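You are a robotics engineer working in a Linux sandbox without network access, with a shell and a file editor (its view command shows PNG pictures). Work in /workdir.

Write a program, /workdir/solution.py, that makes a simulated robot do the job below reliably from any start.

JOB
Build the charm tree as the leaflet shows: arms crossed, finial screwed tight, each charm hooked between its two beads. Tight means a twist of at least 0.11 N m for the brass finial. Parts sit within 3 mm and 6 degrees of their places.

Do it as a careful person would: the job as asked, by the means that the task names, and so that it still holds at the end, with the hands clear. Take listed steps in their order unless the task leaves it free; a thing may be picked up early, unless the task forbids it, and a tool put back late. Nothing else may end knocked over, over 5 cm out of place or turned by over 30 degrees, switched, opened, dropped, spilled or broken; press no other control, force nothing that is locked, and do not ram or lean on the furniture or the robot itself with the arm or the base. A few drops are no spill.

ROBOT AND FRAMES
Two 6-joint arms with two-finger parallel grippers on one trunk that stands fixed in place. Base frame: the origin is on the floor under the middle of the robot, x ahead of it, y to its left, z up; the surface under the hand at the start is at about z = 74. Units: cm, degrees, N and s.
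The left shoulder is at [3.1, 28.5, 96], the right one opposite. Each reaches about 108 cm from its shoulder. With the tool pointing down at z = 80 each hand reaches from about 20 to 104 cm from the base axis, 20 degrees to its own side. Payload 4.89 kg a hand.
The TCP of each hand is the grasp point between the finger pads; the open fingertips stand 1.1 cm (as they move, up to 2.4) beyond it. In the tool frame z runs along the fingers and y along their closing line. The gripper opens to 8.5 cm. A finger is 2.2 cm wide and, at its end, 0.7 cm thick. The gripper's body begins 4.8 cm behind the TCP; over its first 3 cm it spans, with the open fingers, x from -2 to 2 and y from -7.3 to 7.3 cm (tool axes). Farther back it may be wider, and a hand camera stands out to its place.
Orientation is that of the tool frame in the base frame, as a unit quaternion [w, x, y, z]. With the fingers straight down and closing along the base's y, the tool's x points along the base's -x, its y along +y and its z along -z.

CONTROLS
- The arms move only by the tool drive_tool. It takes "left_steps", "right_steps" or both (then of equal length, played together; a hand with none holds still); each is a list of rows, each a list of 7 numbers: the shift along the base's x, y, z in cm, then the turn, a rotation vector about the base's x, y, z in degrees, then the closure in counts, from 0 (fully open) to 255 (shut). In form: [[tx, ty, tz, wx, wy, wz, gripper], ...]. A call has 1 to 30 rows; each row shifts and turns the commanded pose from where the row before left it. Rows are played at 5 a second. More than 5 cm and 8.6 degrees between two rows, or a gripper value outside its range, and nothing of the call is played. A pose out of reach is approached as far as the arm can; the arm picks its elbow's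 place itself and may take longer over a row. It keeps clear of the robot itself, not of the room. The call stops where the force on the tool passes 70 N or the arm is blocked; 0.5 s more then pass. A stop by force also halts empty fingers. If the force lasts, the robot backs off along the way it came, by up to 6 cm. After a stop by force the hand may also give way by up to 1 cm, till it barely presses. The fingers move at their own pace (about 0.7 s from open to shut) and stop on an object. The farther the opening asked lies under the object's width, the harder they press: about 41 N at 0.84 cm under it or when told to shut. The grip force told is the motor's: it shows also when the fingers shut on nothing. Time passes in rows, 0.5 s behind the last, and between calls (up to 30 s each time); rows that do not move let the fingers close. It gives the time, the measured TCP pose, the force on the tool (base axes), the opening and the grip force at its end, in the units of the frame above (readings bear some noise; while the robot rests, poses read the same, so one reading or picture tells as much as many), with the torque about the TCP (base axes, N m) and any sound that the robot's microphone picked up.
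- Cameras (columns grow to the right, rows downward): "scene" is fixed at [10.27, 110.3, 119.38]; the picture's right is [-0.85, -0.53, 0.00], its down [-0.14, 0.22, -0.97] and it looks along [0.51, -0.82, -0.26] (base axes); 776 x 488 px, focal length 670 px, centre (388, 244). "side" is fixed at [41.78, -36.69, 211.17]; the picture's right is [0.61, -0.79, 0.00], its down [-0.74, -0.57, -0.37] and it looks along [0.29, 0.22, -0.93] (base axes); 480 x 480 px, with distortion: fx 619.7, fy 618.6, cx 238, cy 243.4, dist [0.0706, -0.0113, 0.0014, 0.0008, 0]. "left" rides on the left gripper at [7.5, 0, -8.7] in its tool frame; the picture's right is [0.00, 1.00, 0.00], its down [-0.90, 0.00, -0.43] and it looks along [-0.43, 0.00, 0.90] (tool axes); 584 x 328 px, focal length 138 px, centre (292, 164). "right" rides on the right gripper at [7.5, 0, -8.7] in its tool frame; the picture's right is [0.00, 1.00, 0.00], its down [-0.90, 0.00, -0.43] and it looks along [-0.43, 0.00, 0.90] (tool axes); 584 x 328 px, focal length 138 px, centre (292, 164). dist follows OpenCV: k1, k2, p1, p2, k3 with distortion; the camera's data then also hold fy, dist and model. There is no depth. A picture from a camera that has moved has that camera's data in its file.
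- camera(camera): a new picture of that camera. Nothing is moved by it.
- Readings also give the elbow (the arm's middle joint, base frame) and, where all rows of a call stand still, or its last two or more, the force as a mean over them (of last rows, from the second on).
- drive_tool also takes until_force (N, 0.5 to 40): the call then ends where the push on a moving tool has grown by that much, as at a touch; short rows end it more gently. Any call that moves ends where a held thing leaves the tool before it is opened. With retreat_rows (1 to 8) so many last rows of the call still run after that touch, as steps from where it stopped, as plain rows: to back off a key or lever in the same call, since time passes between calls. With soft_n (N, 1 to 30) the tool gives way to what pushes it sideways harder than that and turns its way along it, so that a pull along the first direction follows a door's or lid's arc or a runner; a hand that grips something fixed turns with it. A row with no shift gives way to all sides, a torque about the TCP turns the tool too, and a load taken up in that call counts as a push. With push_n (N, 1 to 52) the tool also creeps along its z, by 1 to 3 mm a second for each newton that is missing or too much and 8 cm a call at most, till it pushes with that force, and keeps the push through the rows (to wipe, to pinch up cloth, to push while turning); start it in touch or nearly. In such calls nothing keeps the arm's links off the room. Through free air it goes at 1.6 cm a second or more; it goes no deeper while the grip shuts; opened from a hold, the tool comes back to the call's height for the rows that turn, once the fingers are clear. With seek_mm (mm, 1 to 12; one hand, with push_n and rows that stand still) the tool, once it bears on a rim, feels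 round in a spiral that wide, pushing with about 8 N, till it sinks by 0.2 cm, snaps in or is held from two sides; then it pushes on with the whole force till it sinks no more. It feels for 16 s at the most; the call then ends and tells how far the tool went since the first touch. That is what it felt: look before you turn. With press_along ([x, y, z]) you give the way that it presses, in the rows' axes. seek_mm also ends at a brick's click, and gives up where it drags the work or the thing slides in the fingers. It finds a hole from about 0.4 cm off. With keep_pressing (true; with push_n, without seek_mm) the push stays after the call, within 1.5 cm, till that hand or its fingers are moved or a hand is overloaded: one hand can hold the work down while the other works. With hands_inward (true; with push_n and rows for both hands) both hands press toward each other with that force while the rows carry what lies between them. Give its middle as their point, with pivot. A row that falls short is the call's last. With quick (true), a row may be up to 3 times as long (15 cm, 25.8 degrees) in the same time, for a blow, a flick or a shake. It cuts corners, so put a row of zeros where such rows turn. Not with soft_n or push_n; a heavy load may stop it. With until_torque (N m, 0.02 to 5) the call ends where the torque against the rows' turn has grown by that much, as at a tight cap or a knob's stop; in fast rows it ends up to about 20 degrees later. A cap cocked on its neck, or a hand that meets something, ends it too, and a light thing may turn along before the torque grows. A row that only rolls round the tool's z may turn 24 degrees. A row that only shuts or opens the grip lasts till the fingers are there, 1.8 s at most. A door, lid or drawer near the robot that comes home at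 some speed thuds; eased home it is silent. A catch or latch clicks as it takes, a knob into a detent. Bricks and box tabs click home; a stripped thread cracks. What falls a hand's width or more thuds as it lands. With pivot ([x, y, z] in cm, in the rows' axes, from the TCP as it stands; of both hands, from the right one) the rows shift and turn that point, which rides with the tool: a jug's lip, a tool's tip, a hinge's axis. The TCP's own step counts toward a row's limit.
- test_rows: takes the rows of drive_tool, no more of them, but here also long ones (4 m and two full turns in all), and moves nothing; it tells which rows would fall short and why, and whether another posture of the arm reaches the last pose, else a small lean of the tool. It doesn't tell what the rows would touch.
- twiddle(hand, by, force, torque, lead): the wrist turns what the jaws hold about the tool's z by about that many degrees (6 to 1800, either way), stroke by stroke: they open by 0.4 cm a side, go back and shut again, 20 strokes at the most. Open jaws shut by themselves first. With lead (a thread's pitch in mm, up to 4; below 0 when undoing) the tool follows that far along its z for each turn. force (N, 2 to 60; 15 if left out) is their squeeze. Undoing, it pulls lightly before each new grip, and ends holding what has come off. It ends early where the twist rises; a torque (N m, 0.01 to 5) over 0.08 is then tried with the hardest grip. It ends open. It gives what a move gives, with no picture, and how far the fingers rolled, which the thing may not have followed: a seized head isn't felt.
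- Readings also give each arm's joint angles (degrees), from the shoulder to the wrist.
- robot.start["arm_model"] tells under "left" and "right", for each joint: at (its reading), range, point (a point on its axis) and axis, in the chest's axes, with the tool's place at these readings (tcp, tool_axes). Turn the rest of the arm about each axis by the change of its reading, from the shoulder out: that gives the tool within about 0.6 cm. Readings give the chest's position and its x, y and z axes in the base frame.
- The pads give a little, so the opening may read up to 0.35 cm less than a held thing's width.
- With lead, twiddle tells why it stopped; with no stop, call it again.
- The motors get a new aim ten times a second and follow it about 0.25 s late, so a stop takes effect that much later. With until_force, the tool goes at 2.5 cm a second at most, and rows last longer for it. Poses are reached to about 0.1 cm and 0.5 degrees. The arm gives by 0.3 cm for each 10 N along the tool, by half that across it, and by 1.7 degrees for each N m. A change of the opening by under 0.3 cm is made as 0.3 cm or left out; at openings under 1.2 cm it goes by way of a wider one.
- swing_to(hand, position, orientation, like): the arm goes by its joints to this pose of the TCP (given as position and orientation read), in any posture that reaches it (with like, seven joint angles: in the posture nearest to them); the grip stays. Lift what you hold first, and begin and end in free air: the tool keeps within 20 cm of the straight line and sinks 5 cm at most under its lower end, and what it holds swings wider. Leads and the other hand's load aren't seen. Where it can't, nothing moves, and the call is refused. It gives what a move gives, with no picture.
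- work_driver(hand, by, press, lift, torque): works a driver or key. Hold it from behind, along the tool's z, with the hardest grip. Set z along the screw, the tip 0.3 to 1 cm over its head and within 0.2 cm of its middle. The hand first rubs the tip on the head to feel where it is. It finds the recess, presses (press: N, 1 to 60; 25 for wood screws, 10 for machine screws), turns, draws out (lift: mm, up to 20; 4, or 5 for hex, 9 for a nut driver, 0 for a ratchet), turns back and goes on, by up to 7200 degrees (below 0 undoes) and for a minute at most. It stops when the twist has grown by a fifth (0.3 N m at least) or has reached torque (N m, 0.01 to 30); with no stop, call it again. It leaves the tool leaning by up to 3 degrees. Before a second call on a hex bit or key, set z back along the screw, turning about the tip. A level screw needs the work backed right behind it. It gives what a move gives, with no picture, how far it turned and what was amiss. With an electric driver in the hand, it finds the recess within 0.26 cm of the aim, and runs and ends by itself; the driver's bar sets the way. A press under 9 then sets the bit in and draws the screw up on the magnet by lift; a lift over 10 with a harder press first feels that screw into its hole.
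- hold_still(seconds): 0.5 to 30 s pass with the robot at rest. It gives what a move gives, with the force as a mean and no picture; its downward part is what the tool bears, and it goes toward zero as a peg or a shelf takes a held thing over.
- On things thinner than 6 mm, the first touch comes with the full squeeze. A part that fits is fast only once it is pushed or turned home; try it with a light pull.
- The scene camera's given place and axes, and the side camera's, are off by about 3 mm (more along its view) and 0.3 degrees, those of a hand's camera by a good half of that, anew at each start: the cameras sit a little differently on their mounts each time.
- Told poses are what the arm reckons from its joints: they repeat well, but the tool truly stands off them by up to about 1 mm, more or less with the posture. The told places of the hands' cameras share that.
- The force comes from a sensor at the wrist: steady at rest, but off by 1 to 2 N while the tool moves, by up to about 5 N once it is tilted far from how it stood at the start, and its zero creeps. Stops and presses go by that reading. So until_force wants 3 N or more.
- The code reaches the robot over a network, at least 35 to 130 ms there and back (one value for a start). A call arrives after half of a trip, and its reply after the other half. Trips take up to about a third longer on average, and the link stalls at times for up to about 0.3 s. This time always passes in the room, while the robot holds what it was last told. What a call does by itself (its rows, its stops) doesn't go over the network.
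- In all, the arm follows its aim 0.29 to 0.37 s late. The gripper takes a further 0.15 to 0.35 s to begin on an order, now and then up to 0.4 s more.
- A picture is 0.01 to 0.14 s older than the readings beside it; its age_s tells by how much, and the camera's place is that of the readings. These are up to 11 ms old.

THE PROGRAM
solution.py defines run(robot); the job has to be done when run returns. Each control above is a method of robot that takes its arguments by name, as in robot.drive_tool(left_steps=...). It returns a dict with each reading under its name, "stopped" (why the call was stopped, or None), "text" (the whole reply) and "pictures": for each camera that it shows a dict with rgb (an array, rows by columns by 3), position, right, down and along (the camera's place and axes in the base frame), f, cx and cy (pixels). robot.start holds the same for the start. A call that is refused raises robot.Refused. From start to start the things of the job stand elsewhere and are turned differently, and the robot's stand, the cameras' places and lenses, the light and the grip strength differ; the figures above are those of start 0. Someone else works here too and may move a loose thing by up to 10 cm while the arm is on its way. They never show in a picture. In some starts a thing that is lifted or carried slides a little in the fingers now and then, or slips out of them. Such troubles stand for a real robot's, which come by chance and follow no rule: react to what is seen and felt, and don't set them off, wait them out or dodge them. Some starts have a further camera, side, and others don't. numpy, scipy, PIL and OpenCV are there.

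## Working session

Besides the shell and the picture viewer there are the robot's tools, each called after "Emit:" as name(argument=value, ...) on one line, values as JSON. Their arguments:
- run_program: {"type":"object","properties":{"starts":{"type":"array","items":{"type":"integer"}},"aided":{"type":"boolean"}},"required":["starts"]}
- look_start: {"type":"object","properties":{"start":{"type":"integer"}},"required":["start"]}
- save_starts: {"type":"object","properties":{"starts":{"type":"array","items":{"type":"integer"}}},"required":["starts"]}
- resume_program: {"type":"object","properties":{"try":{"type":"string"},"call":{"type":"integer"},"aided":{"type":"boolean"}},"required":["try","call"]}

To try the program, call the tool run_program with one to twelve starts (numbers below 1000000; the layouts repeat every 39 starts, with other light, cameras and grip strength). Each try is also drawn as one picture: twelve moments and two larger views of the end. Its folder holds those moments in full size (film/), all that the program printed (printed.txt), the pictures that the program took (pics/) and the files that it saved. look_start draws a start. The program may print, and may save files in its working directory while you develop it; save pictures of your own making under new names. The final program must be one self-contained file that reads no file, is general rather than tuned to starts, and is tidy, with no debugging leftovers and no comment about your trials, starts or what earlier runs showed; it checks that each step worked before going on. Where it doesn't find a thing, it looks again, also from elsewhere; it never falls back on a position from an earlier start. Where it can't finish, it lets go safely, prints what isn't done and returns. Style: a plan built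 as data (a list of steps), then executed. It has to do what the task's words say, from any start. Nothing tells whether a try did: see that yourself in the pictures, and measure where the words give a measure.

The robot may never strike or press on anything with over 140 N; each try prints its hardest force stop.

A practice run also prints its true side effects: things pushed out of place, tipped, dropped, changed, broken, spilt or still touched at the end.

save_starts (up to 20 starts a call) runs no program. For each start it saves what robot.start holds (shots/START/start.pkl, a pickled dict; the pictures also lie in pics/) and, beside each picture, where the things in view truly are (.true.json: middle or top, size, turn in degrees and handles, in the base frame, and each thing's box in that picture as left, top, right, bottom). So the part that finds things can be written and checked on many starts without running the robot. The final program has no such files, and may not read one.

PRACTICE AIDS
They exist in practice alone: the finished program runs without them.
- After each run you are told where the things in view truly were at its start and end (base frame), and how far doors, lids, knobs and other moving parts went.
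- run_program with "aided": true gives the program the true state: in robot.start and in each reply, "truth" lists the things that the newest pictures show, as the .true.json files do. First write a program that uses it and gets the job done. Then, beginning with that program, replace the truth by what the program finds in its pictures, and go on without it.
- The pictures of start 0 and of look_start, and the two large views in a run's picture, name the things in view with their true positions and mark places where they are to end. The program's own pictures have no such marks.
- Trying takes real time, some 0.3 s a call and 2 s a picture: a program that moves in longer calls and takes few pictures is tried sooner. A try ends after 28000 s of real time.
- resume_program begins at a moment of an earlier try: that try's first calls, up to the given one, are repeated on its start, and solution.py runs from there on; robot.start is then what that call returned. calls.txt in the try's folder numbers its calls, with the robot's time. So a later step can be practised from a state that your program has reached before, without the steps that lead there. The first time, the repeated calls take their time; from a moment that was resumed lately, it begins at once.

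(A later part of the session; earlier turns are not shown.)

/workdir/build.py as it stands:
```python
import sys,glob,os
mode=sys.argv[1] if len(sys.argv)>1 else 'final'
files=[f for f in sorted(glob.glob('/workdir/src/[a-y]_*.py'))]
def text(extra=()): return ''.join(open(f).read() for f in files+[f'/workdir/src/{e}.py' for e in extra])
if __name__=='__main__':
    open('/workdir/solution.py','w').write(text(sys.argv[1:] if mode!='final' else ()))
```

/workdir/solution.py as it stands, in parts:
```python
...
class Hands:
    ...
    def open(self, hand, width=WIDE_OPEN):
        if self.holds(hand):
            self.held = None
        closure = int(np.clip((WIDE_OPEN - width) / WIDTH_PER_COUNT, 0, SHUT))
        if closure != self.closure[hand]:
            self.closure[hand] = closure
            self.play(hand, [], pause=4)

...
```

```bash
cd /workdir && grep -c "DRAWN" runs/036_*/log.txt; for s in 457 422; do echo "=== $s"; awk '/DROP/{p=1} p' runs/036_start$s/log.txt | grep -v "^ *\[" | grep -v "look v" | cut -c1-200 | head -75; done
```

```text
runs/036_start401/log.txt:1
runs/036_start415/log.txt:1
runs/036_start422/log.txt:0
runs/036_start429/log.txt:0
runs/036_start436/log.txt:1
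runs/036_start443/log.txt:1
runs/036_start450/log.txt:1
runs/036_start457/log.txt:0
runs/036_start464/log.txt:0
runs/036_start471/log.txt:1
=== 457
 232.4 c109 DROP yellow charm travel 1 1 (75.0 -7.0 96.0)
 237.5 c111 !! FAILED second yellow charm the yellow charm has slipped out
 296.1 c137   study True loose (74.2 -9.4 78.9) (74.2 -9.5 79.2) yellow charm err (-0.07 0.00 0.09) yaw 152.1 lean 27.9/28 match 0.49
 296.1 c137 survey 16 things; tree 4 [] ['yellow charm']
 296.1 c137 == STEP second yellow charm real 394
 296.1 c137   choose yellow charm [] right cost 2.1 lean 28 tilt 28 width 1.90 closing 90 to lean 0 0.3s
 302.9 c140   locate 1 moved (-0.01 -0.08 0.00) yellow charm err (-0.08 -0.08 0.09) yaw 153.1 lean 27.9/28 match 0.57
 307.3 c143   locate 1 moved (-0.00 -0.01 0.00) yellow charm err (-0.09 -0.08 0.09) yaw 153.1 lean 27.9/28 match 0.40
 309.9 c145   seen (0.03 -0.00 0.06 -0.04 -0.13 -0.01) match 0.33 yellow charm err (0.01 -0.08 0.09) yaw 153.1 lean 27.9/28
 309.9 c145   grasp 1.9 1.92 2.0
 312.2 c147   seen (0.00 0.00 0.00 0.00 0.00 0.00) match 0.34 yellow charm err (-0.02 -0.06 0.14) yaw 153.2 lean 27.9/28
 312.2 c147   gauge (0.00 0.00 0.00) turn -0.0 before yellow charm err (-0.02 -0.06 0.14) yaw 153.2 lean 27.9/28 after yellow charm err (-0.02 -0.06 0.14) yaw 153.2 lean 27.9/28
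 312.2 c147   took yellow charm right 1.92 F (0.2 0.7 0.1)
 312.2 c147   choose yellow charm ['held'] right cost 1.8 lean 28 tilt 28 width 1.90 closing 90 to lean 0 0.2s
 317.9 c149   seen (0.00 0.00 0.00 0.00 0.00 0.00) match 0.37 yellow charm err (-0.03 0.01 0.09) yaw 149.2 lean 0.2/0
 317.9 c149   gauge (0.00 0.00 0.00) turn -0.0 before yellow charm err (-0.03 0.01 0.09) yaw 149.2 lean 0.2/0 after yellow charm err (-0.03 0.01 0.09) yaw 149.2 lean 0.2/0
 317.9 c149   locate 4 moved (-0.06 -0.07 0.00) arm err (-0.06 -0.04 0.03) yaw 0.5 lean 0.2/3 match 0.60
 317.9 c149   locate 1 moved (0.01 -0.05 0.01) arm err (-0.05 -0.09 0.04) yaw 0.3 lean 0.5/3 match 0.61
 324.4 c152   stop: stopped in row 8 (right hand): FORCE | [] ('(-0.9 0.2 1.6)', '(78.70 -7.23 92.35)', 1.92)
 330.2 c155   fitted False (-3.98 0.09 2.38) F (0.4 0.5 0.2)
 331.4 c157   seen (0.00 0.00 0.00 0.00 0.00 0.00) match 0.39 yellow charm err (0.08 -0.04 0.08) yaw 149.3 lean 0.7/1
 331.4 c157   gauge (0.00 0.00 0.00) turn -0.0 before yellow charm err (0.08 -0.04 0.08) yaw 149.3 lean 0.7/1 after yellow charm err (0.08 -0.04 0.08) yaw 149.3 lean 0.7/1
 331.4 c157   locate 4 moved (-0.01 0.05 0.01) arm err (-0.06 -0.04 0.05) yaw -0.1 lean 0.3/0 match 0.61
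 331.4 c157   locate 1 moved (0.01 0.04 0.00) arm err (-0.05 0.01 0.05) yaw -0.1 lean 0.6/0 match 0.66
 337.9 c160   stop: stopped in row 8 (right hand): FORCE | [] ('(-1.5 0.1 1.0)', '(78.96 -7.13 92.47)', 1.92)
 343.8 c163   fitted False (-3.91 -0.23 2.33) F (0.4 0.2 -0.1)
 343.8 c163 !! FAILED second yellow charm the yellow charm does not go on
 345.1 c164   choose yellow charm ['held'] right cost 1.6 lean 1 tilt 1 width 1.90 closing 90 to lean 0 1.5s
 350.5 c166   seen (0.00 0.00 0.00 0.00 0.00 0.00) match 0.35 yellow charm err (0.07 0.06 0.13) yaw 148.8 lean 0.2/0
 350.5 c166   gauge (0.00 0.00 0.00) turn -0.0 before yellow charm err (0.07 0.06 0.13) yaw 148.8 lean 0.2/0 after yellow charm err (0.07 0.06 0.13) yaw 148.8 lean 0.2/0
 354.3 c168   stop: stopped in row 7 (right hand): FORCE | [] ('(0.0 0.7 0.6)', '(69.81 -31.53 84.14)', 1.92)
 359.5 c171   locate 1 moved (-0.04 -0.08 0.00) yellow charm err (-0.01 0.01 -0.02) yaw 149.2 lean 0.0/0 match 0.46
 359.5 c171   set down
 406.4 c193   study True loose (69.8 -31.6 78.5) (69.8 -31.5 78.5) yellow charm err (0.01 0.06 -0.02) yaw -2.5 lean 0.0/0 match 0.52
 406.4 c193 survey 16 things; tree 4 [] []
 406.4 c193 == STEP second yellow charm real 507
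 406.4 c193   choose yellow charm [] right cost 1.6 lean 0 tilt 0 width 1.90 closing 90 to lean 1 0.4s
 415.7 c196   locate 1 moved (-0.01 -0.03 0.00) yellow charm err (-0.00 0.04 -0.02) yaw -2.5 lean 0.0/0 match 0.53
 420.3 c199   locate 1 moved (0.02 -0.01 0.00) yellow charm err (0.02 0.03 -0.02) yaw -2.5 lean 0.0/0 match 0.54
 422.6 c201   seen (-0.00 -0.02 -0.04 -0.04 0.42 0.00) match 0.45 yellow charm err (0.02 0.03 -0.02) yaw -2.5 lean 0.0/0
 422.6 c201   grasp 1.9 1.92 2.0
 424.9 c203   seen (0.00 0.00 0.00 0.00 0.00 0.00) match 0.54 yellow charm err (0.03 0.01 -0.03) yaw -2.8 lean 0.1/0
 424.9 c203   gauge (0.00 0.00 0.00) turn -0.0 before yellow charm err (0.03 0.01 -0.03) yaw -2.8 lean 0.1/0 after yellow charm err (0.03 0.01 -0.03) yaw -2.8 lean 0.1/0
 424.9 c203   took yellow charm right 1.92 F (0.1 0.7 -0.1)
 424.9 c203   choose yellow charm ['held'] right cost 1.6 lean 0 tilt 0 width 1.90 closing 90 to lean 1 0.3s
 429.6 c205   seen (0.00 0.00 0.00 0.00 0.00 0.00) match 0.51 yellow charm err (0.02 0.04 -0.05) yaw -2.2 lean 0.6/1
 429.6 c205   gauge (0.00 0.00 0.00) turn -0.0 before yellow charm err (0.02 0.04 -0.05) yaw -2.2 lean 0.6/1 after yellow charm err (0.02 0.04 -0.05) yaw -2.2 lean 0.6/1
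 429.6 c205   locate 4 moved (-0.01 0.02 0.00) arm err (-0.07 0.04 0.06) yaw -0.4 lean 0.5/0 match 0.54
 429.6 c205   locate 1 moved (0.00 -0.04 0.01) arm err (-0.07 -0.00 0.07) yaw -0.5 lean 0.7/0 match 0.53
 438.0 c208   fitted True (-0.05 0.02 0.09) F (-0.1 0.7 0.5)
 443.4 c211   locate 1 moved (0.12 -0.07 -0.03) yellow charm err (-0.01 -0.21 0.12) yaw -0.5 lean 0.7/2 match 0.51
real 542
=== 422
 228.0 c108 DROP yellow charm travel 1 1 (82.5 -1.0 96.0)
 233.0 c110 !! FAILED second yellow charm the yellow charm has slipped out
 341.5 c149   study True loose (88.1 -5.5 75.9) (88.0 -5.5 75.8) yellow charm err (0.16 0.07 -0.07) yaw 1.3 lean 102.2/102 match 0.52
 341.5 c149 survey 16 things; tree 4 [] ['yellow charm']
 341.5 c149 == STEP second yellow charm real 430
 341.5 c149   choose yellow charm [] None 0.0s
 341.5 c149 == DRAW 1.9 lean 102 yellow charm err (0.16 0.07 -0.07) yaw 1.3 lean 102.2/102
 341.5 c149   choose yellow charm ['held'] right cost 11.9 lean 102 tilt 16 width 1.90 closing 108 to lean 102 1.5s
 360.3 c153   locate 1 moved (-0.20 -0.05 0.00) yellow charm err (-0.02 0.04 -0.07) yaw 0.9 lean 102.2/102 match 0.56
 365.0 c156   locate 1 moved (-0.03 -0.03 0.00) yellow charm err (-0.03 0.03 -0.07) yaw 0.7 lean 102.2/102 match 0.50
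 367.6 c158   seen (-0.03 -0.01 -0.10 -0.02 -0.89 -0.07) match 0.01 yellow charm err (0.77 0.93 -0.07) yaw 77.7 lean 102.2/100
 367.6 c158   grasp 1.9 0.6 1.3
 367.6 c158   choose yellow charm ['held'] right cost 14.5 lean 102 tilt 16 width 0.60 closing 108 to lean 102 1.3s
 370.9 c159   stop: stopped in row 2 (right hand): the held thing left the tool | [] ('(1.0 -0.6 0.8)', '(90.69 -9.13 77.30)', 0.0)
 370.9 c159 SETBACK in travel_to the yellow charm has slipped out
 370.9 c159 SETBACK in draw_out the yellow charm has slipped out
 370.9 c159 !! FAILED second yellow charm the yellow charm has slipped out
 477.6 c198   study True loose (86.7 -7.0 75.9) (86.7 -6.8 75.8) yellow charm err (0.15 -0.01 -0.10) yaw 10.2 lean 96.6/97 match 0.52
 477.6 c198 survey 16 things; tree 4 [] ['yellow charm']
 477.6 c198 == STEP second yellow charm real 578
 477.6 c198   choose yellow charm [] None 0.0s
 477.6 c198   choose yellow charm ['rescue'] right cost 6.2 lean 97 tilt 0 width 4.00 closing 90 to lean 97 1.3s
 494.5 c202   locate 1 moved (-0.12 -0.06 0.00) yellow charm err (0.03 -0.06 -0.10) yaw 10.2 lean 96.6/97 match 0.62
 499.0 c205   locate 1 moved (0.00 -0.06 0.00) yellow charm err (0.04 -0.11 -0.10) yaw 10.0 lean 96.6/97 match 0.56
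 501.6 c207   seen (0.01 -0.01 0.09 0.00 1.12 0.10) match 0.42 yellow charm err (0.04 -0.11 -0.10) yaw 12.0 lean 96.6/97
 501.6 c207   grasp 4.0 3.91 2.0
 504.1 c209   seen (0.00 0.00 0.00 0.00 0.00 0.00) match 0.43 yellow charm err (0.01 -0.06 -0.05) yaw 10.6 lean 96.5/97
 504.1 c209   gauge (0.00 0.00 0.00) turn 0.0 before yellow charm err (0.01 -0.06 -0.05) yaw 10.6 lean 96.5/97 after yellow charm err (0.01 -0.06 -0.05) yaw 10.6 lean 96.5/97
 504.1 c209   took yellow charm right 3.91 F (0.3 -0.7 -0.6)
 504.1 c209   choose yellow charm ['held'] right cost 3.2 lean 97 tilt 0 width 4.00 closing 90 to lean 97 0.5s
 509.7 c211   seen (0.00 0.00 0.00 0.00 0.00 0.00) match 0.53 yellow charm err (0.03 -0.03 0.00) yaw 11.9 lean 96.4/97
 509.7 c211   gauge (0.00 0.00 0.00) turn -0.0 before yellow charm err (0.03 -0.03 0.00) yaw 11.9 lean 96.4/97 after yellow charm err (0.03 -0.03 0.00) yaw 11.9 lean 96.4/97
 513.8 c213   stop: stopped in row 9 (right hand): FORCE | [] ('(0.2 -0.3 0.9)', '(69.45 -24.09 75.19)', 3.91)
 547.3 c224   study True loose (64.8 -27.0 75.8) (64.8 -27.0 75.8) yellow charm err (0.11 0.05 -0.10) yaw 5.1 lean 97.1/97 match 0.56
 547.3 c224   set down
 547.3 c224   choose yellow charm [] None 0.0s
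 547.3 c224   choose yellow charm ['rescue'] right cost 5.6 lean 97 tilt 30 width 4.00 closing 75 to lean 0 0.2s
 563.3 c228   locate 1 moved (-0.04 -0.04 0.00) yellow charm err (0.07 0.01 -0.10) yaw 5.1 lean 97.1/97 match 0.60
 567.9 c231   locate 1 moved (-0.01 -0.01 0.00) yellow charm err (0.05 0.01 -0.10) yaw 5.0 lean 97.1/97 match 0.37
 570.2 c233   seen (-0.07 0.07 -0.03 0.02 -0.70 0.35) match 0.26 yellow charm err (-0.05 0.01 -0.10) yaw -1.0 lean 97.1/97
 570.2 c233   grasp 4.0 3.91 2.0
 572.5 c235   seen (0.00 0.00 0.00 0.00 0.00 0.00) match 0.39 yellow charm err (0.04 0.02 -0.13) yaw -1.1 lean 97.0/97
 572.5 c235   gauge (0.00 0.00 0.00) turn -0.0 before yellow charm err (0.04 0.02 -0.13) yaw -1.1 lean 97.0/97 after yellow charm err (0.04 0.02 -0.13) yaw -1.1 lean 97.0/97
 572.5 c235   took yellow charm right 3.91 F (0.2 -0.7 0.1)
 572.5 c235   choose yellow charm ['held'] right cost 3.1 lean 97 tilt 30 width 4.00 closing 75 to lean 0 0.2s
 579.4 c237   seen (0.00 0.00 0.00 0.00 0.00 0.00) match 0.32 yellow charm err (-0.10 -0.04 0.07) yaw 0.6 lean 0.2/1
 579.4 c237   gauge (0.00 0.00 0.00) turn -0.0 before yellow charm err (-0.10 -0.04 0.07) yaw 0.6 lean 0.2/1 after yellow charm err (-0.10 -0.04 0.07) yaw 0.6 lean 0.2/1
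 583.3 c239   stop: stopped in row 8 (right hand): FORCE | [] ('(-0.5 1.4 2.2)', '(64.77 -26.97 84.04)', 3.91)
 588.8 c242   locate 1 moved (0.09 -0.12 0.00) yellow charm err (0.05 -0.05 -0.02) yaw 0.1 lean 0.0/0 match 0.45
 588.8 c242   set down
 588.8 c242   choose yellow charm [] right cost 2.0 lean 0 tilt 10 width 1.90 closing 90 to lean 1 0.4s
 596.6 c245   locate 1 moved (-0.02 0.04 0.00) yellow charm err (0.02 -0.01 -0.02) yaw 0.1 lean 0.0/0 match 0.51
 601.2 c248   locate 1 moved (0.01 0.00 0.00) yellow charm err (0.04 -0.01 -0.02) yaw 0.1 lean 0.0/0 match 0.47
 603.6 c250   seen (-0.01 0.01 -0.05 -0.08 0.05 -0.01) match 0.45 yellow charm err (0.04 -0.01 -0.02) yaw 0.1 lean 0.0/0
 603.6 c250   grasp 1.9 1.87 2.0
 605.9 c252   seen (0.00 0.00 0.00 0.00 0.00 0.00) match 0.45 yellow charm err (-0.01 0.01 -0.02) yaw -0.3 lean 0.3/0
 605.9 c252   gauge (0.00 0.00 0.00) turn 0.0 before yellow charm err (-0.01 0.01 -0.02) yaw -0.3 lean 0.3/0 after yellow charm err (-0.01 0.01 -0.02) yaw -0.3 lean 0.3/0
 605.9 c252   took yellow charm right 1.87 F (0.1 -1.1 0.5)
 605.9 c252   choose yellow charm ['held'] right cost 1.6 lean 0 tilt 10 width 1.90 closing 90 to lean 1 0.2s
 611.6 c254   seen (0.00 0.00 0.00 0.00 0.00 0.00) match 0.51 yellow charm err (-0.06 -0.05 -0.04) yaw -0.3 lean 1.3/2
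 611.6 c254   gauge (0.00 0.00 0.00) turn 0.0 before yellow charm err (-0.06 -0.05 -0.04) yaw -0.3 lean 1.3/2 after yellow charm err (-0.06 -0.05 -0.04) yaw -0.3 lean 1.3/2
 611.6 c254   locate 4 moved (0.05 -0.00 0.01) arm err (0.03 -0.06 0.04) yaw 0.5 lean 1.1/3 match 0.59
 611.6 c254   locate 1 moved (-0.01 0.01 0.02) arm err (0.01 -0.05 0.06) yaw 0.2 lean 2.0/3 match 0.60
 620.0 c257   fitted True (0.03 0.01 0.11) F (0.9 -0.6 0.8)
 625.5 c260   locate 1 moved (-0.16 -0.18 -0.09) yellow charm err (-0.08 -0.00 0.17) yaw 0.2 lean 2.0/2 match 0.32
real 691
```

```bash
cd /workdir && python3 build.py && awk 'length>120' solution.py | wc -l && python3 -m pyflakes solution.py 2>&1 | head; grep -n "open(\|pickle\|truth\|debug\|TODO\|start [0-9]\|trial" solution.py | head -20; cat src/a_head.py; sed -n 1,149p src/b_parts.py
```

```text
0
python3.13: No module named pyflakes
1392:    def open(self, hand, width=WIDE_OPEN):
1452:            self.open(hand)
1519:                self.open(hand)
1655:        self.open(hand, grip.width + spare)
1684:        self.open(hand, max(self.width(hand), grip.width) + OPEN_TO_LEAVE)
1875:        self.open(hand, grip.width + OPEN_TO_TAKE)
"""Build the charm tree: foot, mast, crossed arms with the spacer between them, finial and eight charms.

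The parts are found by fitting solid models to the pictures of the two hand cameras. Grips and paths
are chosen against a model of the arms and of everything seen on the table. PLAN, at the end of the
file, lists the steps; each is checked before the next begins. Units are cm, degrees, N and N m.
"""
import heapq
from collections import Counter, namedtuple
from contextlib import suppress
from dataclasses import dataclass
from itertools import islice, permutations, product

import cv2
import numpy as np
from numpy.linalg import inv, norm
from scipy.sparse.csgraph import dijkstra
from scipy.spatial.distance import cdist
from scipy.spatial.transform import Rotation

TABLE = 74.0
HANDS = ('left', 'right')


def other(hand):
    return HANDS[hand == 'left']


class Setback(Exception):
    """A step did not go as meant, and has to be begun anew."""


# ---------------------------------------------------------------------------------------------------
# Poses, as 4 x 4 matrices
# ---------------------------------------------------------------------------------------------------

def shift(x=0.0, y=0.0, z=0.0):
    pose = np.eye(4)
    pose[:3, 3] = x, y, z
    return pose


def turn(x=0.0, y=0.0, z=0.0):
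    """The turn by a rotation vector."""
    pose = np.eye(4)
    pose[:3, :3] = cv2.Rodrigues(np.radians([x, y, z]))[0]
    return pose


def place(pose, points):
    """Points given in the frame of a pose, in the frame that the pose is given in."""
    return np.asarray(points) @ pose[:3, :3].T + pose[:3, 3]


def heading(pose):
    return np.degrees(np.arctan2(pose[1, 0], pose[0, 0]))


def angle(a, b):
    return np.degrees(np.arccos(np.clip(np.dot(a, b) / (norm(a) * norm(b)), -1, 1)))


def lean(pose):
    return angle(pose[:3, 2], (0, 0, 1))


def gap(a, b):
    return norm(a[:3, 3] - b[:3, 3])


def step_between(a, b):
    """The shift and the rotation vector, in base axes, that take pose a to pose b."""
    rotation = Rotation.from_matrix(b[:3, :3] @ a[:3, :3].T)
    return np.r_[b[:3, 3] - a[:3, 3], rotation.as_rotvec(degrees=True)]


def stepped(pose, step):
    """The pose after a shift and a turn about its own origin."""
    moved = turn(*step[3:]) @ pose
    moved[:3, 3] = pose[:3, 3] + step[:3]
    return moved


def line(a, b, stride, swing=7.0):
    """Poses on the straight way from a to b, without a, at most a stride and a swing apart."""
    step = step_between(a, b)
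    count = int(np.ceil(max(norm(step[:3]) / stride, norm(step[3:]) / swing, 1e-6)))
    return [stepped(a, step * (k + 1) / count) for k in range(count)]


DOWN = turn(y=180)


# ---------------------------------------------------------------------------------------------------
# The parts. Each has its z upward when it stands; its origin is at the middle of its underside,
# a charm's at the middle of its hook's loop, which opens toward x.
# ---------------------------------------------------------------------------------------------------

Solid = namedtuple('Solid', 'colour points flat')
Rest = namedtuple('Rest', 'pose yaws')
Grip = namedtuple('Grip', 'pose width cost askew', defaults=(0, 0))

FINGERTIP = 2.35
GAPS = (5.6, 11.2)
SQUARE, AROUND = range(0, 360, 90), range(0, 360, 15)
FROM_THE_SIDE = ((90, 0.75), (75, 0.5), (60, 0.3), (45, 0.1))     # tilts and insets that suit a part lying flat


@dataclass
class Model:
    solids: list            # its looks, as convex solids; flat ones are drawn under all others
    balls: np.ndarray       # the room that it takes
    marks: list             # (colour, point) pairs by which it is first spotted
    rests: list             # the ways it may be found on the table, the usual one first
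    turns: tuple = (0,)     # the turns about its z that leave it the same
    grips: list = ()        # the grips with which it can be built in
    rescues: list = ()      # further grips, only for setting it right after a fall
    stands: list = ()       # the poses over the table in which it may be let go, the best first
    flip: np.ndarray = None  # the turn end over end that leaves it the same, if there is one
    slack: float = 1.0      # how far it can slide in the fingers and still be held

    @property
    def middle(self):
        return np.mean([point for _, point in self.marks], axis=0)


def box(colour, x, y, z, flat=False):
    """A box of half sizes, or of ranges, along each axis."""
    ranges = [(-size, size) if np.isscalar(size) else size for size in (x, y, z)]
    return Solid(colour, np.array(list(product(*ranges)), float), flat)


def lathe(colour, profile, pose=np.eye(4), flat=False, sides=16):
    """A convex solid turned about z from (radius, height) pairs."""
    around = np.arange(sides) * 2 * np.pi / sides
    rings = [np.c_[r * np.cos(around), r * np.sin(around), np.full(sides, z)] for r, z in profile]
    return Solid(colour, place(pose, np.vstack(rings)), flat)


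def band(colour, path, thickness, width):
    """A strip bent along a path of (x, z) points, as a list of solids."""
    solids = []
    for a, b in zip(np.array(path[:-1]), np.array(path[1:])):
        side = np.array([a[1] - b[1], b[0] - a[0]]) * thickness / 2 / norm(b - a)
        corners = [(x, y * width / 2, z) for x, z in (a + side, a - side, b + side, b - side) for y in (-1, 1)]
        solids.append(Solid(colour, np.array(corners), False))
    return solids


def chain(start, end, radius, spacing=None):
    """Balls (x, y, z, radius) in a row, which stand for a shape when room is checked."""
    count = int(np.ceil(norm(np.subtract(end, start)) / (spacing or 1.2 * radius))) + 1
    return np.c_[np.linspace(start, end, count), np.full(count, radius)]


def ring(reach, height, radius, count):
    around = (np.arange(count) + 0.5) * 2 * np.pi / count
    return np.c_[reach * np.cos(around), reach * np.sin(around), np.full(count, height), np.full(count, radius)]


def slab(x, y, height):
    """Balls that fill a block, and small ones along its upper and upright edges."""
    r = height / 2
    chains = [chain((u, r - y, r), (u, y - r, r), r, 2.2) for u in np.linspace(r - x, x - r, int(x) - 1)]
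    corners = np.multiply([(1, 1, 1), (1, -1, 1), (-1, -1, 1), (-1, 1, 1)], np.subtract((x, y, height), 0.4))
    for k, corner in enumerate(corners):
        chains += [chain(corner, end, 0.55, 1.1)[1:] for end in (corners[k - 1], (*corner[:2], 0.6))]
    return np.vstack(chains)


def grips_at(height, width, yaws, tilts, inset, ideal=0, cost=0):
    """Grips on a part's axis, tilted about the closing line; a tilt over 0 brings the camera low.

    The middle of the fingertips lies inset beyond the point of the axis at the given height.
    """
    return [Grip(shift(z=height) @ turn(z=yaw) @ turn(y=-tilt) @ DOWN @ shift(z=inset - FINGERTIP), width,
                 cost + abs(abs(tilt) - ideal) / 30) for yaw, tilt in product(yaws, tilts)]


def grips_to(low, width, yaws, tilts, inset=0.85, **liking):
    """Grips in which the pads reach down to the height low."""
    slopes = np.radians(np.abs(tilts))
    heights = low + inset * np.cos(slopes) + 1.1 * np.sin(slopes)
    return [grip for height, tilt in zip(heights, tilts)
            for grip in grips_at(height, width, yaws, [tilt], inset, **liking)]


def both_ways(*tilts):
    return [side * tilt for tilt in tilts for side in (1, -1)]


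def lying(height, middle, yaws, tipped=90):
    """The rest of a part on its side, with the given point of its axis over the origin."""
    return Rest(shift(z=height) @ turn(y=tipped) @ shift(z=-middle), yaws)


def from_any_side(solids, rests, low=0.3):
    """Grips that close level on the outline of a small part lying in one of some rests; square ones cost least."""
    grips = []
    for rest, grip in product(rests, grips_to(low, 0, AROUND, [0] + both_ways(20, 38, 52), ideal=20, cost=6)):
        outline, closing = place(rest.pose, np.vstack([solid.points for solid in solids])), grip.pose[:3, 1]
        across = outline[outline[:, 2] > low] @ closing
        pose = inv(rest.pose) @ grip.pose @ shift(y=(across.min() + across.max()) / 2)
        grips.append(Grip(pose, np.ptp(across), grip.cost + 4 * abs(closing[0] * closing[1])))
    return grips


def foot_model():
    solids = [lathe('dark', [(7.2, 0), (7.2, 1.0), (6.2, 1.6)], flat=True, sides=40),
              lathe('gold', [(5.95, 1.61)], flat=True, sides=40),
              lathe('dark', [(5.65, 1.62)], flat=True, sides=40),
              box('dark', 2, 2, (1.6, 3.6), flat=True)]
    balls = np.vstack([ring(6.4, 0.8, 0.85, 32), ring(4.2, 0.7, 0.95, 12), ring(1.4, 2.5, 1.15, 4)])
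    marks = [('dark', (x, y, 1.0)) for x, y, _, _ in np.vstack([ring(6.5, 0, 0, 12), ring(3.5, 0, 0, 6)])]
    return Model(solids, balls, marks, [Rest(np.eye(4), (0,))], SQUARE,
                 grips_to(2.0, 4.0, SQUARE, [0] + both_ways(20, 35)), stands=[np.eye(4)])


def mast_model():
    shaft, post = np.linspace(1.9, 14.4, 5), np.linspace(14.4, 21.05, 6)
    solids = [box('wood', 0.7, 0.7, (0, 1.8), flat=True), lathe('gold', [(0.3, 21.05), (0.3, 22.3)], sides=8)]
    solids += [box('red', 1, 1, ends) for ends in zip(shaft, shaft[1:])]
    solids += [box('wood', 0.5, 0.5, ends) for ends in zip(post, post[1:])]
    balls = np.vstack([chain((0, 0, 1.0), (0, 0, 13.3), 1.1), chain((0, 0, 14.8), (0, 0, 21.7), 0.6)])
    marks = [('red', (0, 0, z)) for z in np.linspace(2.5, 14, 8)] + [('wood', (0, 0, z)) for z in (16, 18, 20)]
    grips = [grip for low in (7.5, 9.5) for grip in grips_to(low, 2.0, SQUARE, (50, 60, 70, 80), 1.9, ideal=45)]
    grips += [grip._replace(askew=askew, cost=grip.cost + abs(askew) / 12) for askew in [0] + both_ways(10, 17)
              for grip in grips_to(9.0, 2.0, SQUARE, (55, 62, 70), ideal=60, cost=2)]
    grips += [grip for tilt, inset in FROM_THE_SIDE
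              for grip in grips_at(9.5, 2.0, SQUARE, both_ways(tilt), inset, 75, 4)]
    rescues = [grip for height, (tilt, inset) in product((3.5, 6.5, 9.5, 12.5), FROM_THE_SIDE)
               for grip in grips_at(height, 2.0, SQUARE, both_ways(tilt, 180 - tilt), inset, 90, 5)]
    flat = lying(1.0, 10, range(0, 360, 6))
    return Model(solids, balls, marks, [Rest(shift(z=0.7), (0,)), flat], SQUARE, grips, rescues,
                 [shift(z=height) @ flat.pose @ turn(z=yaw) for height in (0, 1.5) for yaw in SQUARE], slack=5.0)


def arm_model():
    solids = [box('dark', 1.3, 1.3, (0, 1.4))]
    beads = [middle + side for middle in GAPS for side in (-0.9, 0.9)]
```

```bash
cd /workdir && diff keep/final_033.py solution.py
```

```text
343a344,357
>     def pinches(self):
>         """Shallow grips for a tight spot; a charm is then caught by its body, its tassel or its hook."""
>         if not self.kind.endswith('charm'):
>             return self.model.rescues
>         hook, _, _, belly, tassel, *_ = self.balls()
>         grips = []
>         for (cost, (x, y, z, radius)), tilt in product(enumerate((belly, tassel, hook)), range(-64, 65, 8)):
>             low = max(z - 0.5 * np.cos(np.radians(tilt)) - 1.1 * np.sin(np.radians(abs(tilt))), TABLE + 0.15)
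>             for grip in grips_to(low, 2 * radius, range(0, 360, 6), [tilt], 0.5, ideal=15, cost=cost):
>                 pose = inv(self.pose) @ shift(x, y) @ grip.pose
>                 if radius == belly[3] or abs(pose[2, 1]) < 0.5:
>                     grips.append(grip._replace(pose=pose))
>         return grips
> 
559a574
> Hold = namedtuple('Hold', 'hand thing grip seen', defaults=(None,))
562c577
< OPEN_TO_TAKE, OPEN_TO_LEAVE = 2.0, 1.2
---
> OPEN_TO_TAKE, OPEN_TO_PINCH, OPEN_TO_LEAVE = 2.0, 1.3, 1.2
714c729,737
<     def resting_places(self, thing, site):
---
>     def tight_holds(self, thing):
>         """The few easiest holds on a hemmed-in part, with the fingers barely open and no room asked for over it."""
>         obstacles, found = self.balls(), []
>         for hand, grip in product(HANDS, thing.pinches()):
>             cost = strain(hand, way_in(gripping(thing, grip)), grip.width + OPEN_TO_PINCH, obstacles, self.edge)
>             found.append((cost + grip.cost, Hold(hand, thing, grip)))
>         return [hold for cost, hold in sorted(found, key=lambda option: option[0])[:5] if cost < np.inf]
> 
>     def resting_places(self, thing, site, as_it_is=False):
717c740
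<         As a last resort, one that has fallen is only moved to open ground, and stays the way up that it is.
---
>         If so asked, or as a last resort after a fall, it is only moved to open ground and stays the way up that it is.
719,720c742,743
<         stands = [(stand, 0.3 * rank) for rank, stand in enumerate(thing.model.stands)]
<         if lean(thing.pose) > 30:
---
>         stands = [(stand, 0.3 * rank) for rank, stand in enumerate([] if as_it_is else thing.model.stands)]
>         if as_it_is or lean(thing.pose) > 30:
727c750
<             4, [thing], lambda x, y: np.hypot(max(x - 68, 0), 0.5 * (y - side)) / 10, 4, keep_off)]
---
>             7 if as_it_is else 4, [thing], lambda x, y: np.hypot(max(x - 68, 0), 0.5 * (y - side)) / 10, 4, keep_off)]
1316,1317d1338
< Hold = namedtuple('Hold', 'hand thing grip seen')
< 
1396c1417
<     def travel_to(self, hand, goal):
---
>     def travel_to(self, hand, goal, **guard):
1409c1430
<         stopped = self.play(hand, poses[1:], pause=0)
---
>         stopped = self.play(hand, poses[1:], pause=0, **guard)
1417c1438
<     def go(self, hand, goal):
---
>     def go(self, hand, goal, **guard):
1419c1440
<         self.travel_to(hand, goal)
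---
>         self.travel_to(hand, goal, **guard)
1521a1543,1547
>     def locate_afresh(self, thing):
>         """See how a part lies that may have turned in the fingers, or rolled as it was let go."""
>         if not self.study(thing, self.bench.things):
>             raise Setback(f'the {thing.kind} is not where it was laid')
> 
1609c1635
<     def choose(self, thing, goals, way, rescue=False):
---
>     def choose(self, thing, goals, way, rescue=False, held=None):
1611c1637
<         for transfer in islice(self.bench.transfers(thing, goals, way, rescue, self.held), 12):
---
>         for transfer in islice(self.bench.transfers(thing, goals, way, rescue, held), 12):
1613c1639
<             start = self.tool(hand) if self.held else shift(z=self.bench.lift(thing)) @ gripping(thing, grip)
---
>             start = shift(z=0 if held else self.bench.lift(thing)) @ gripping(thing, grip)
1615c1641
<             if self.way(hand, start, arrival, PARKED[other(hand)], Hold(hand, thing, grip, None)):
---
>             if self.way(hand, start, arrival, PARKED[other(hand)], Hold(hand, thing, grip)):
1621c1647
<         transfer = self.choose(self.held.thing, goals, way)
---
>         transfer = self.choose(self.held.thing, goals, way, held=self.held)
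1626,1628c1652,1653
<     def take(self, transfer):
<         """Grip a part and lift it clear, farther if it slides on the way up."""
<         _, hand, thing, grip, _ = transfer
---
>     def grasp(self, hand, thing, grip, spare):
>         """Reach for a part with the fingers so much wider than it, see that it is between them, and shut them."""
1630c1655
<         self.open(hand, grip.width + OPEN_TO_TAKE)
---
>         self.open(hand, grip.width + spare)
1642,1643c1667
<         self.held = Hold(hand, thing, Grip(grip.pose @ shift(x, 0, z), grip.width), None)
<         self.feel_grip()
---
>         self.held = Hold(hand, thing, Grip(grip.pose @ shift(x, 0, z), grip.width))
1644a1669,1674
> 
>     def take(self, transfer):
>         """Grip a part and lift it clear, farther if it slides on the way up."""
>         _, hand, thing, grip, _ = transfer
>         self.grasp(hand, thing, grip, OPEN_TO_TAKE)
>         self.feel_grip()
1658,1659c1688,1689
<     def set_down(self, goals):
<         """Bring the held part to one of some goals on the bare table, and see that it rests there."""
---
>     def lay(self, goal):
>         """Lower the held part, by touch, onto a goal on the bare table, and let it go."""
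1661,1663d1690
<         goal = self.aim(goals, SETTING)
<         self.go(hand, self.tool_for(SETTING[0] @ goal))
<         self.gauge_grip(self.look(hand))
1671,1672c1698,1710
<         thing.settle(np.inf)
<         self.locate_loose(thing, self.look(hand))
---
> 
>     def set_down(self, goals):
>         """Bring the held part to one of some goals on the bare table, and see that it rests there."""
>         hand, thing, *_ = self.held
>         goal = self.aim(goals, SETTING)
>         self.go(hand, self.tool_for(SETTING[0] @ goal))
>         self.gauge_grip(self.look(hand))
>         self.lay(goal)
>         if lean(thing.pose) < 45:
>             thing.settle(np.inf)
>             self.locate_loose(thing, self.look(hand))
>         else:
>             self.locate_afresh(thing)
1680,1681d1717
<             if lean(thing.pose) > 30 and not self.study(thing, self.bench.things):
<                 raise Setback(f'the {thing.kind} is not where it was laid')
1683a1720,1735
>     def draw_out(self, thing):
>         """Pinch a hemmed-in part wherever it is free, and lay it on open ground; gives whether there is a way to."""
>         goals = self.bench.resting_places(thing, self.site, as_it_is=True)
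>         for hold in self.bench.tight_holds(thing):
>             if self.choose(thing, goals, SETTING, held=hold):
>                 hand, _, grip, _ = hold
>                 self.grasp(hand, thing, grip, OPEN_TO_PINCH)
>                 self.held = self.held._replace(grip=self.held.grip._replace(width=max(self.width(hand), 0.6)))
>                 self.feel_grip()
>                 goal = self.aim(goals, SETTING)
>                 self.go(hand, self.tool_for(SETTING[0] @ goal), until_force=BUMP)
>                 self.lay(goal)
>                 self.locate_afresh(thing)
>                 return True
>         return False
> 
1687c1739
<         One that has fallen over comes first; if it is hemmed in, its neighbours are set aside.
---
>         One that has fallen over comes first; if it is hemmed in, its neighbours are set aside, or it is drawn out.
1698c1750,1751
<                            for thing in things for each in self.bench.neighbours(thing))):
---
>                            for thing in things for each in self.bench.neighbours(thing))
>                     or any(self.draw_out(thing) for thing in things)):
```

```bash
cd /workdir && cp solution.py keep/final_037.py && rm -rf keep/src_037 && cp -r src keep/src_037 && python3 - <<'EOF'
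import ast,builtins,re
src=open('/workdir/solution.py').read(); t=ast.parse(src)
names=[n.name for n in ast.walk(t) if isinstance(n,(ast.FunctionDef,ast.ClassDef))]
for n in t.body:
    if isinstance(n,ast.Assign):
        names+=[x.id for tg in n.targets for x in ast.walk(tg) if isinstance(x,ast.Name)]
print('unused:',[n for n in set(names) if len(re.findall(r'\b'+n+r'\b',src))<2 and not n.startswith('__')])
print([ (s,s%39) for s in range(6007,6043,3)])
EOF
```

```text
unused: []
[(6007, 1), (6010, 4), (6013, 7), (6016, 10), (6019, 13), (6022, 16), (6025, 19), (6028, 22), (6031, 25), (6034, 28), (6037, 31), (6040, 34)]
```

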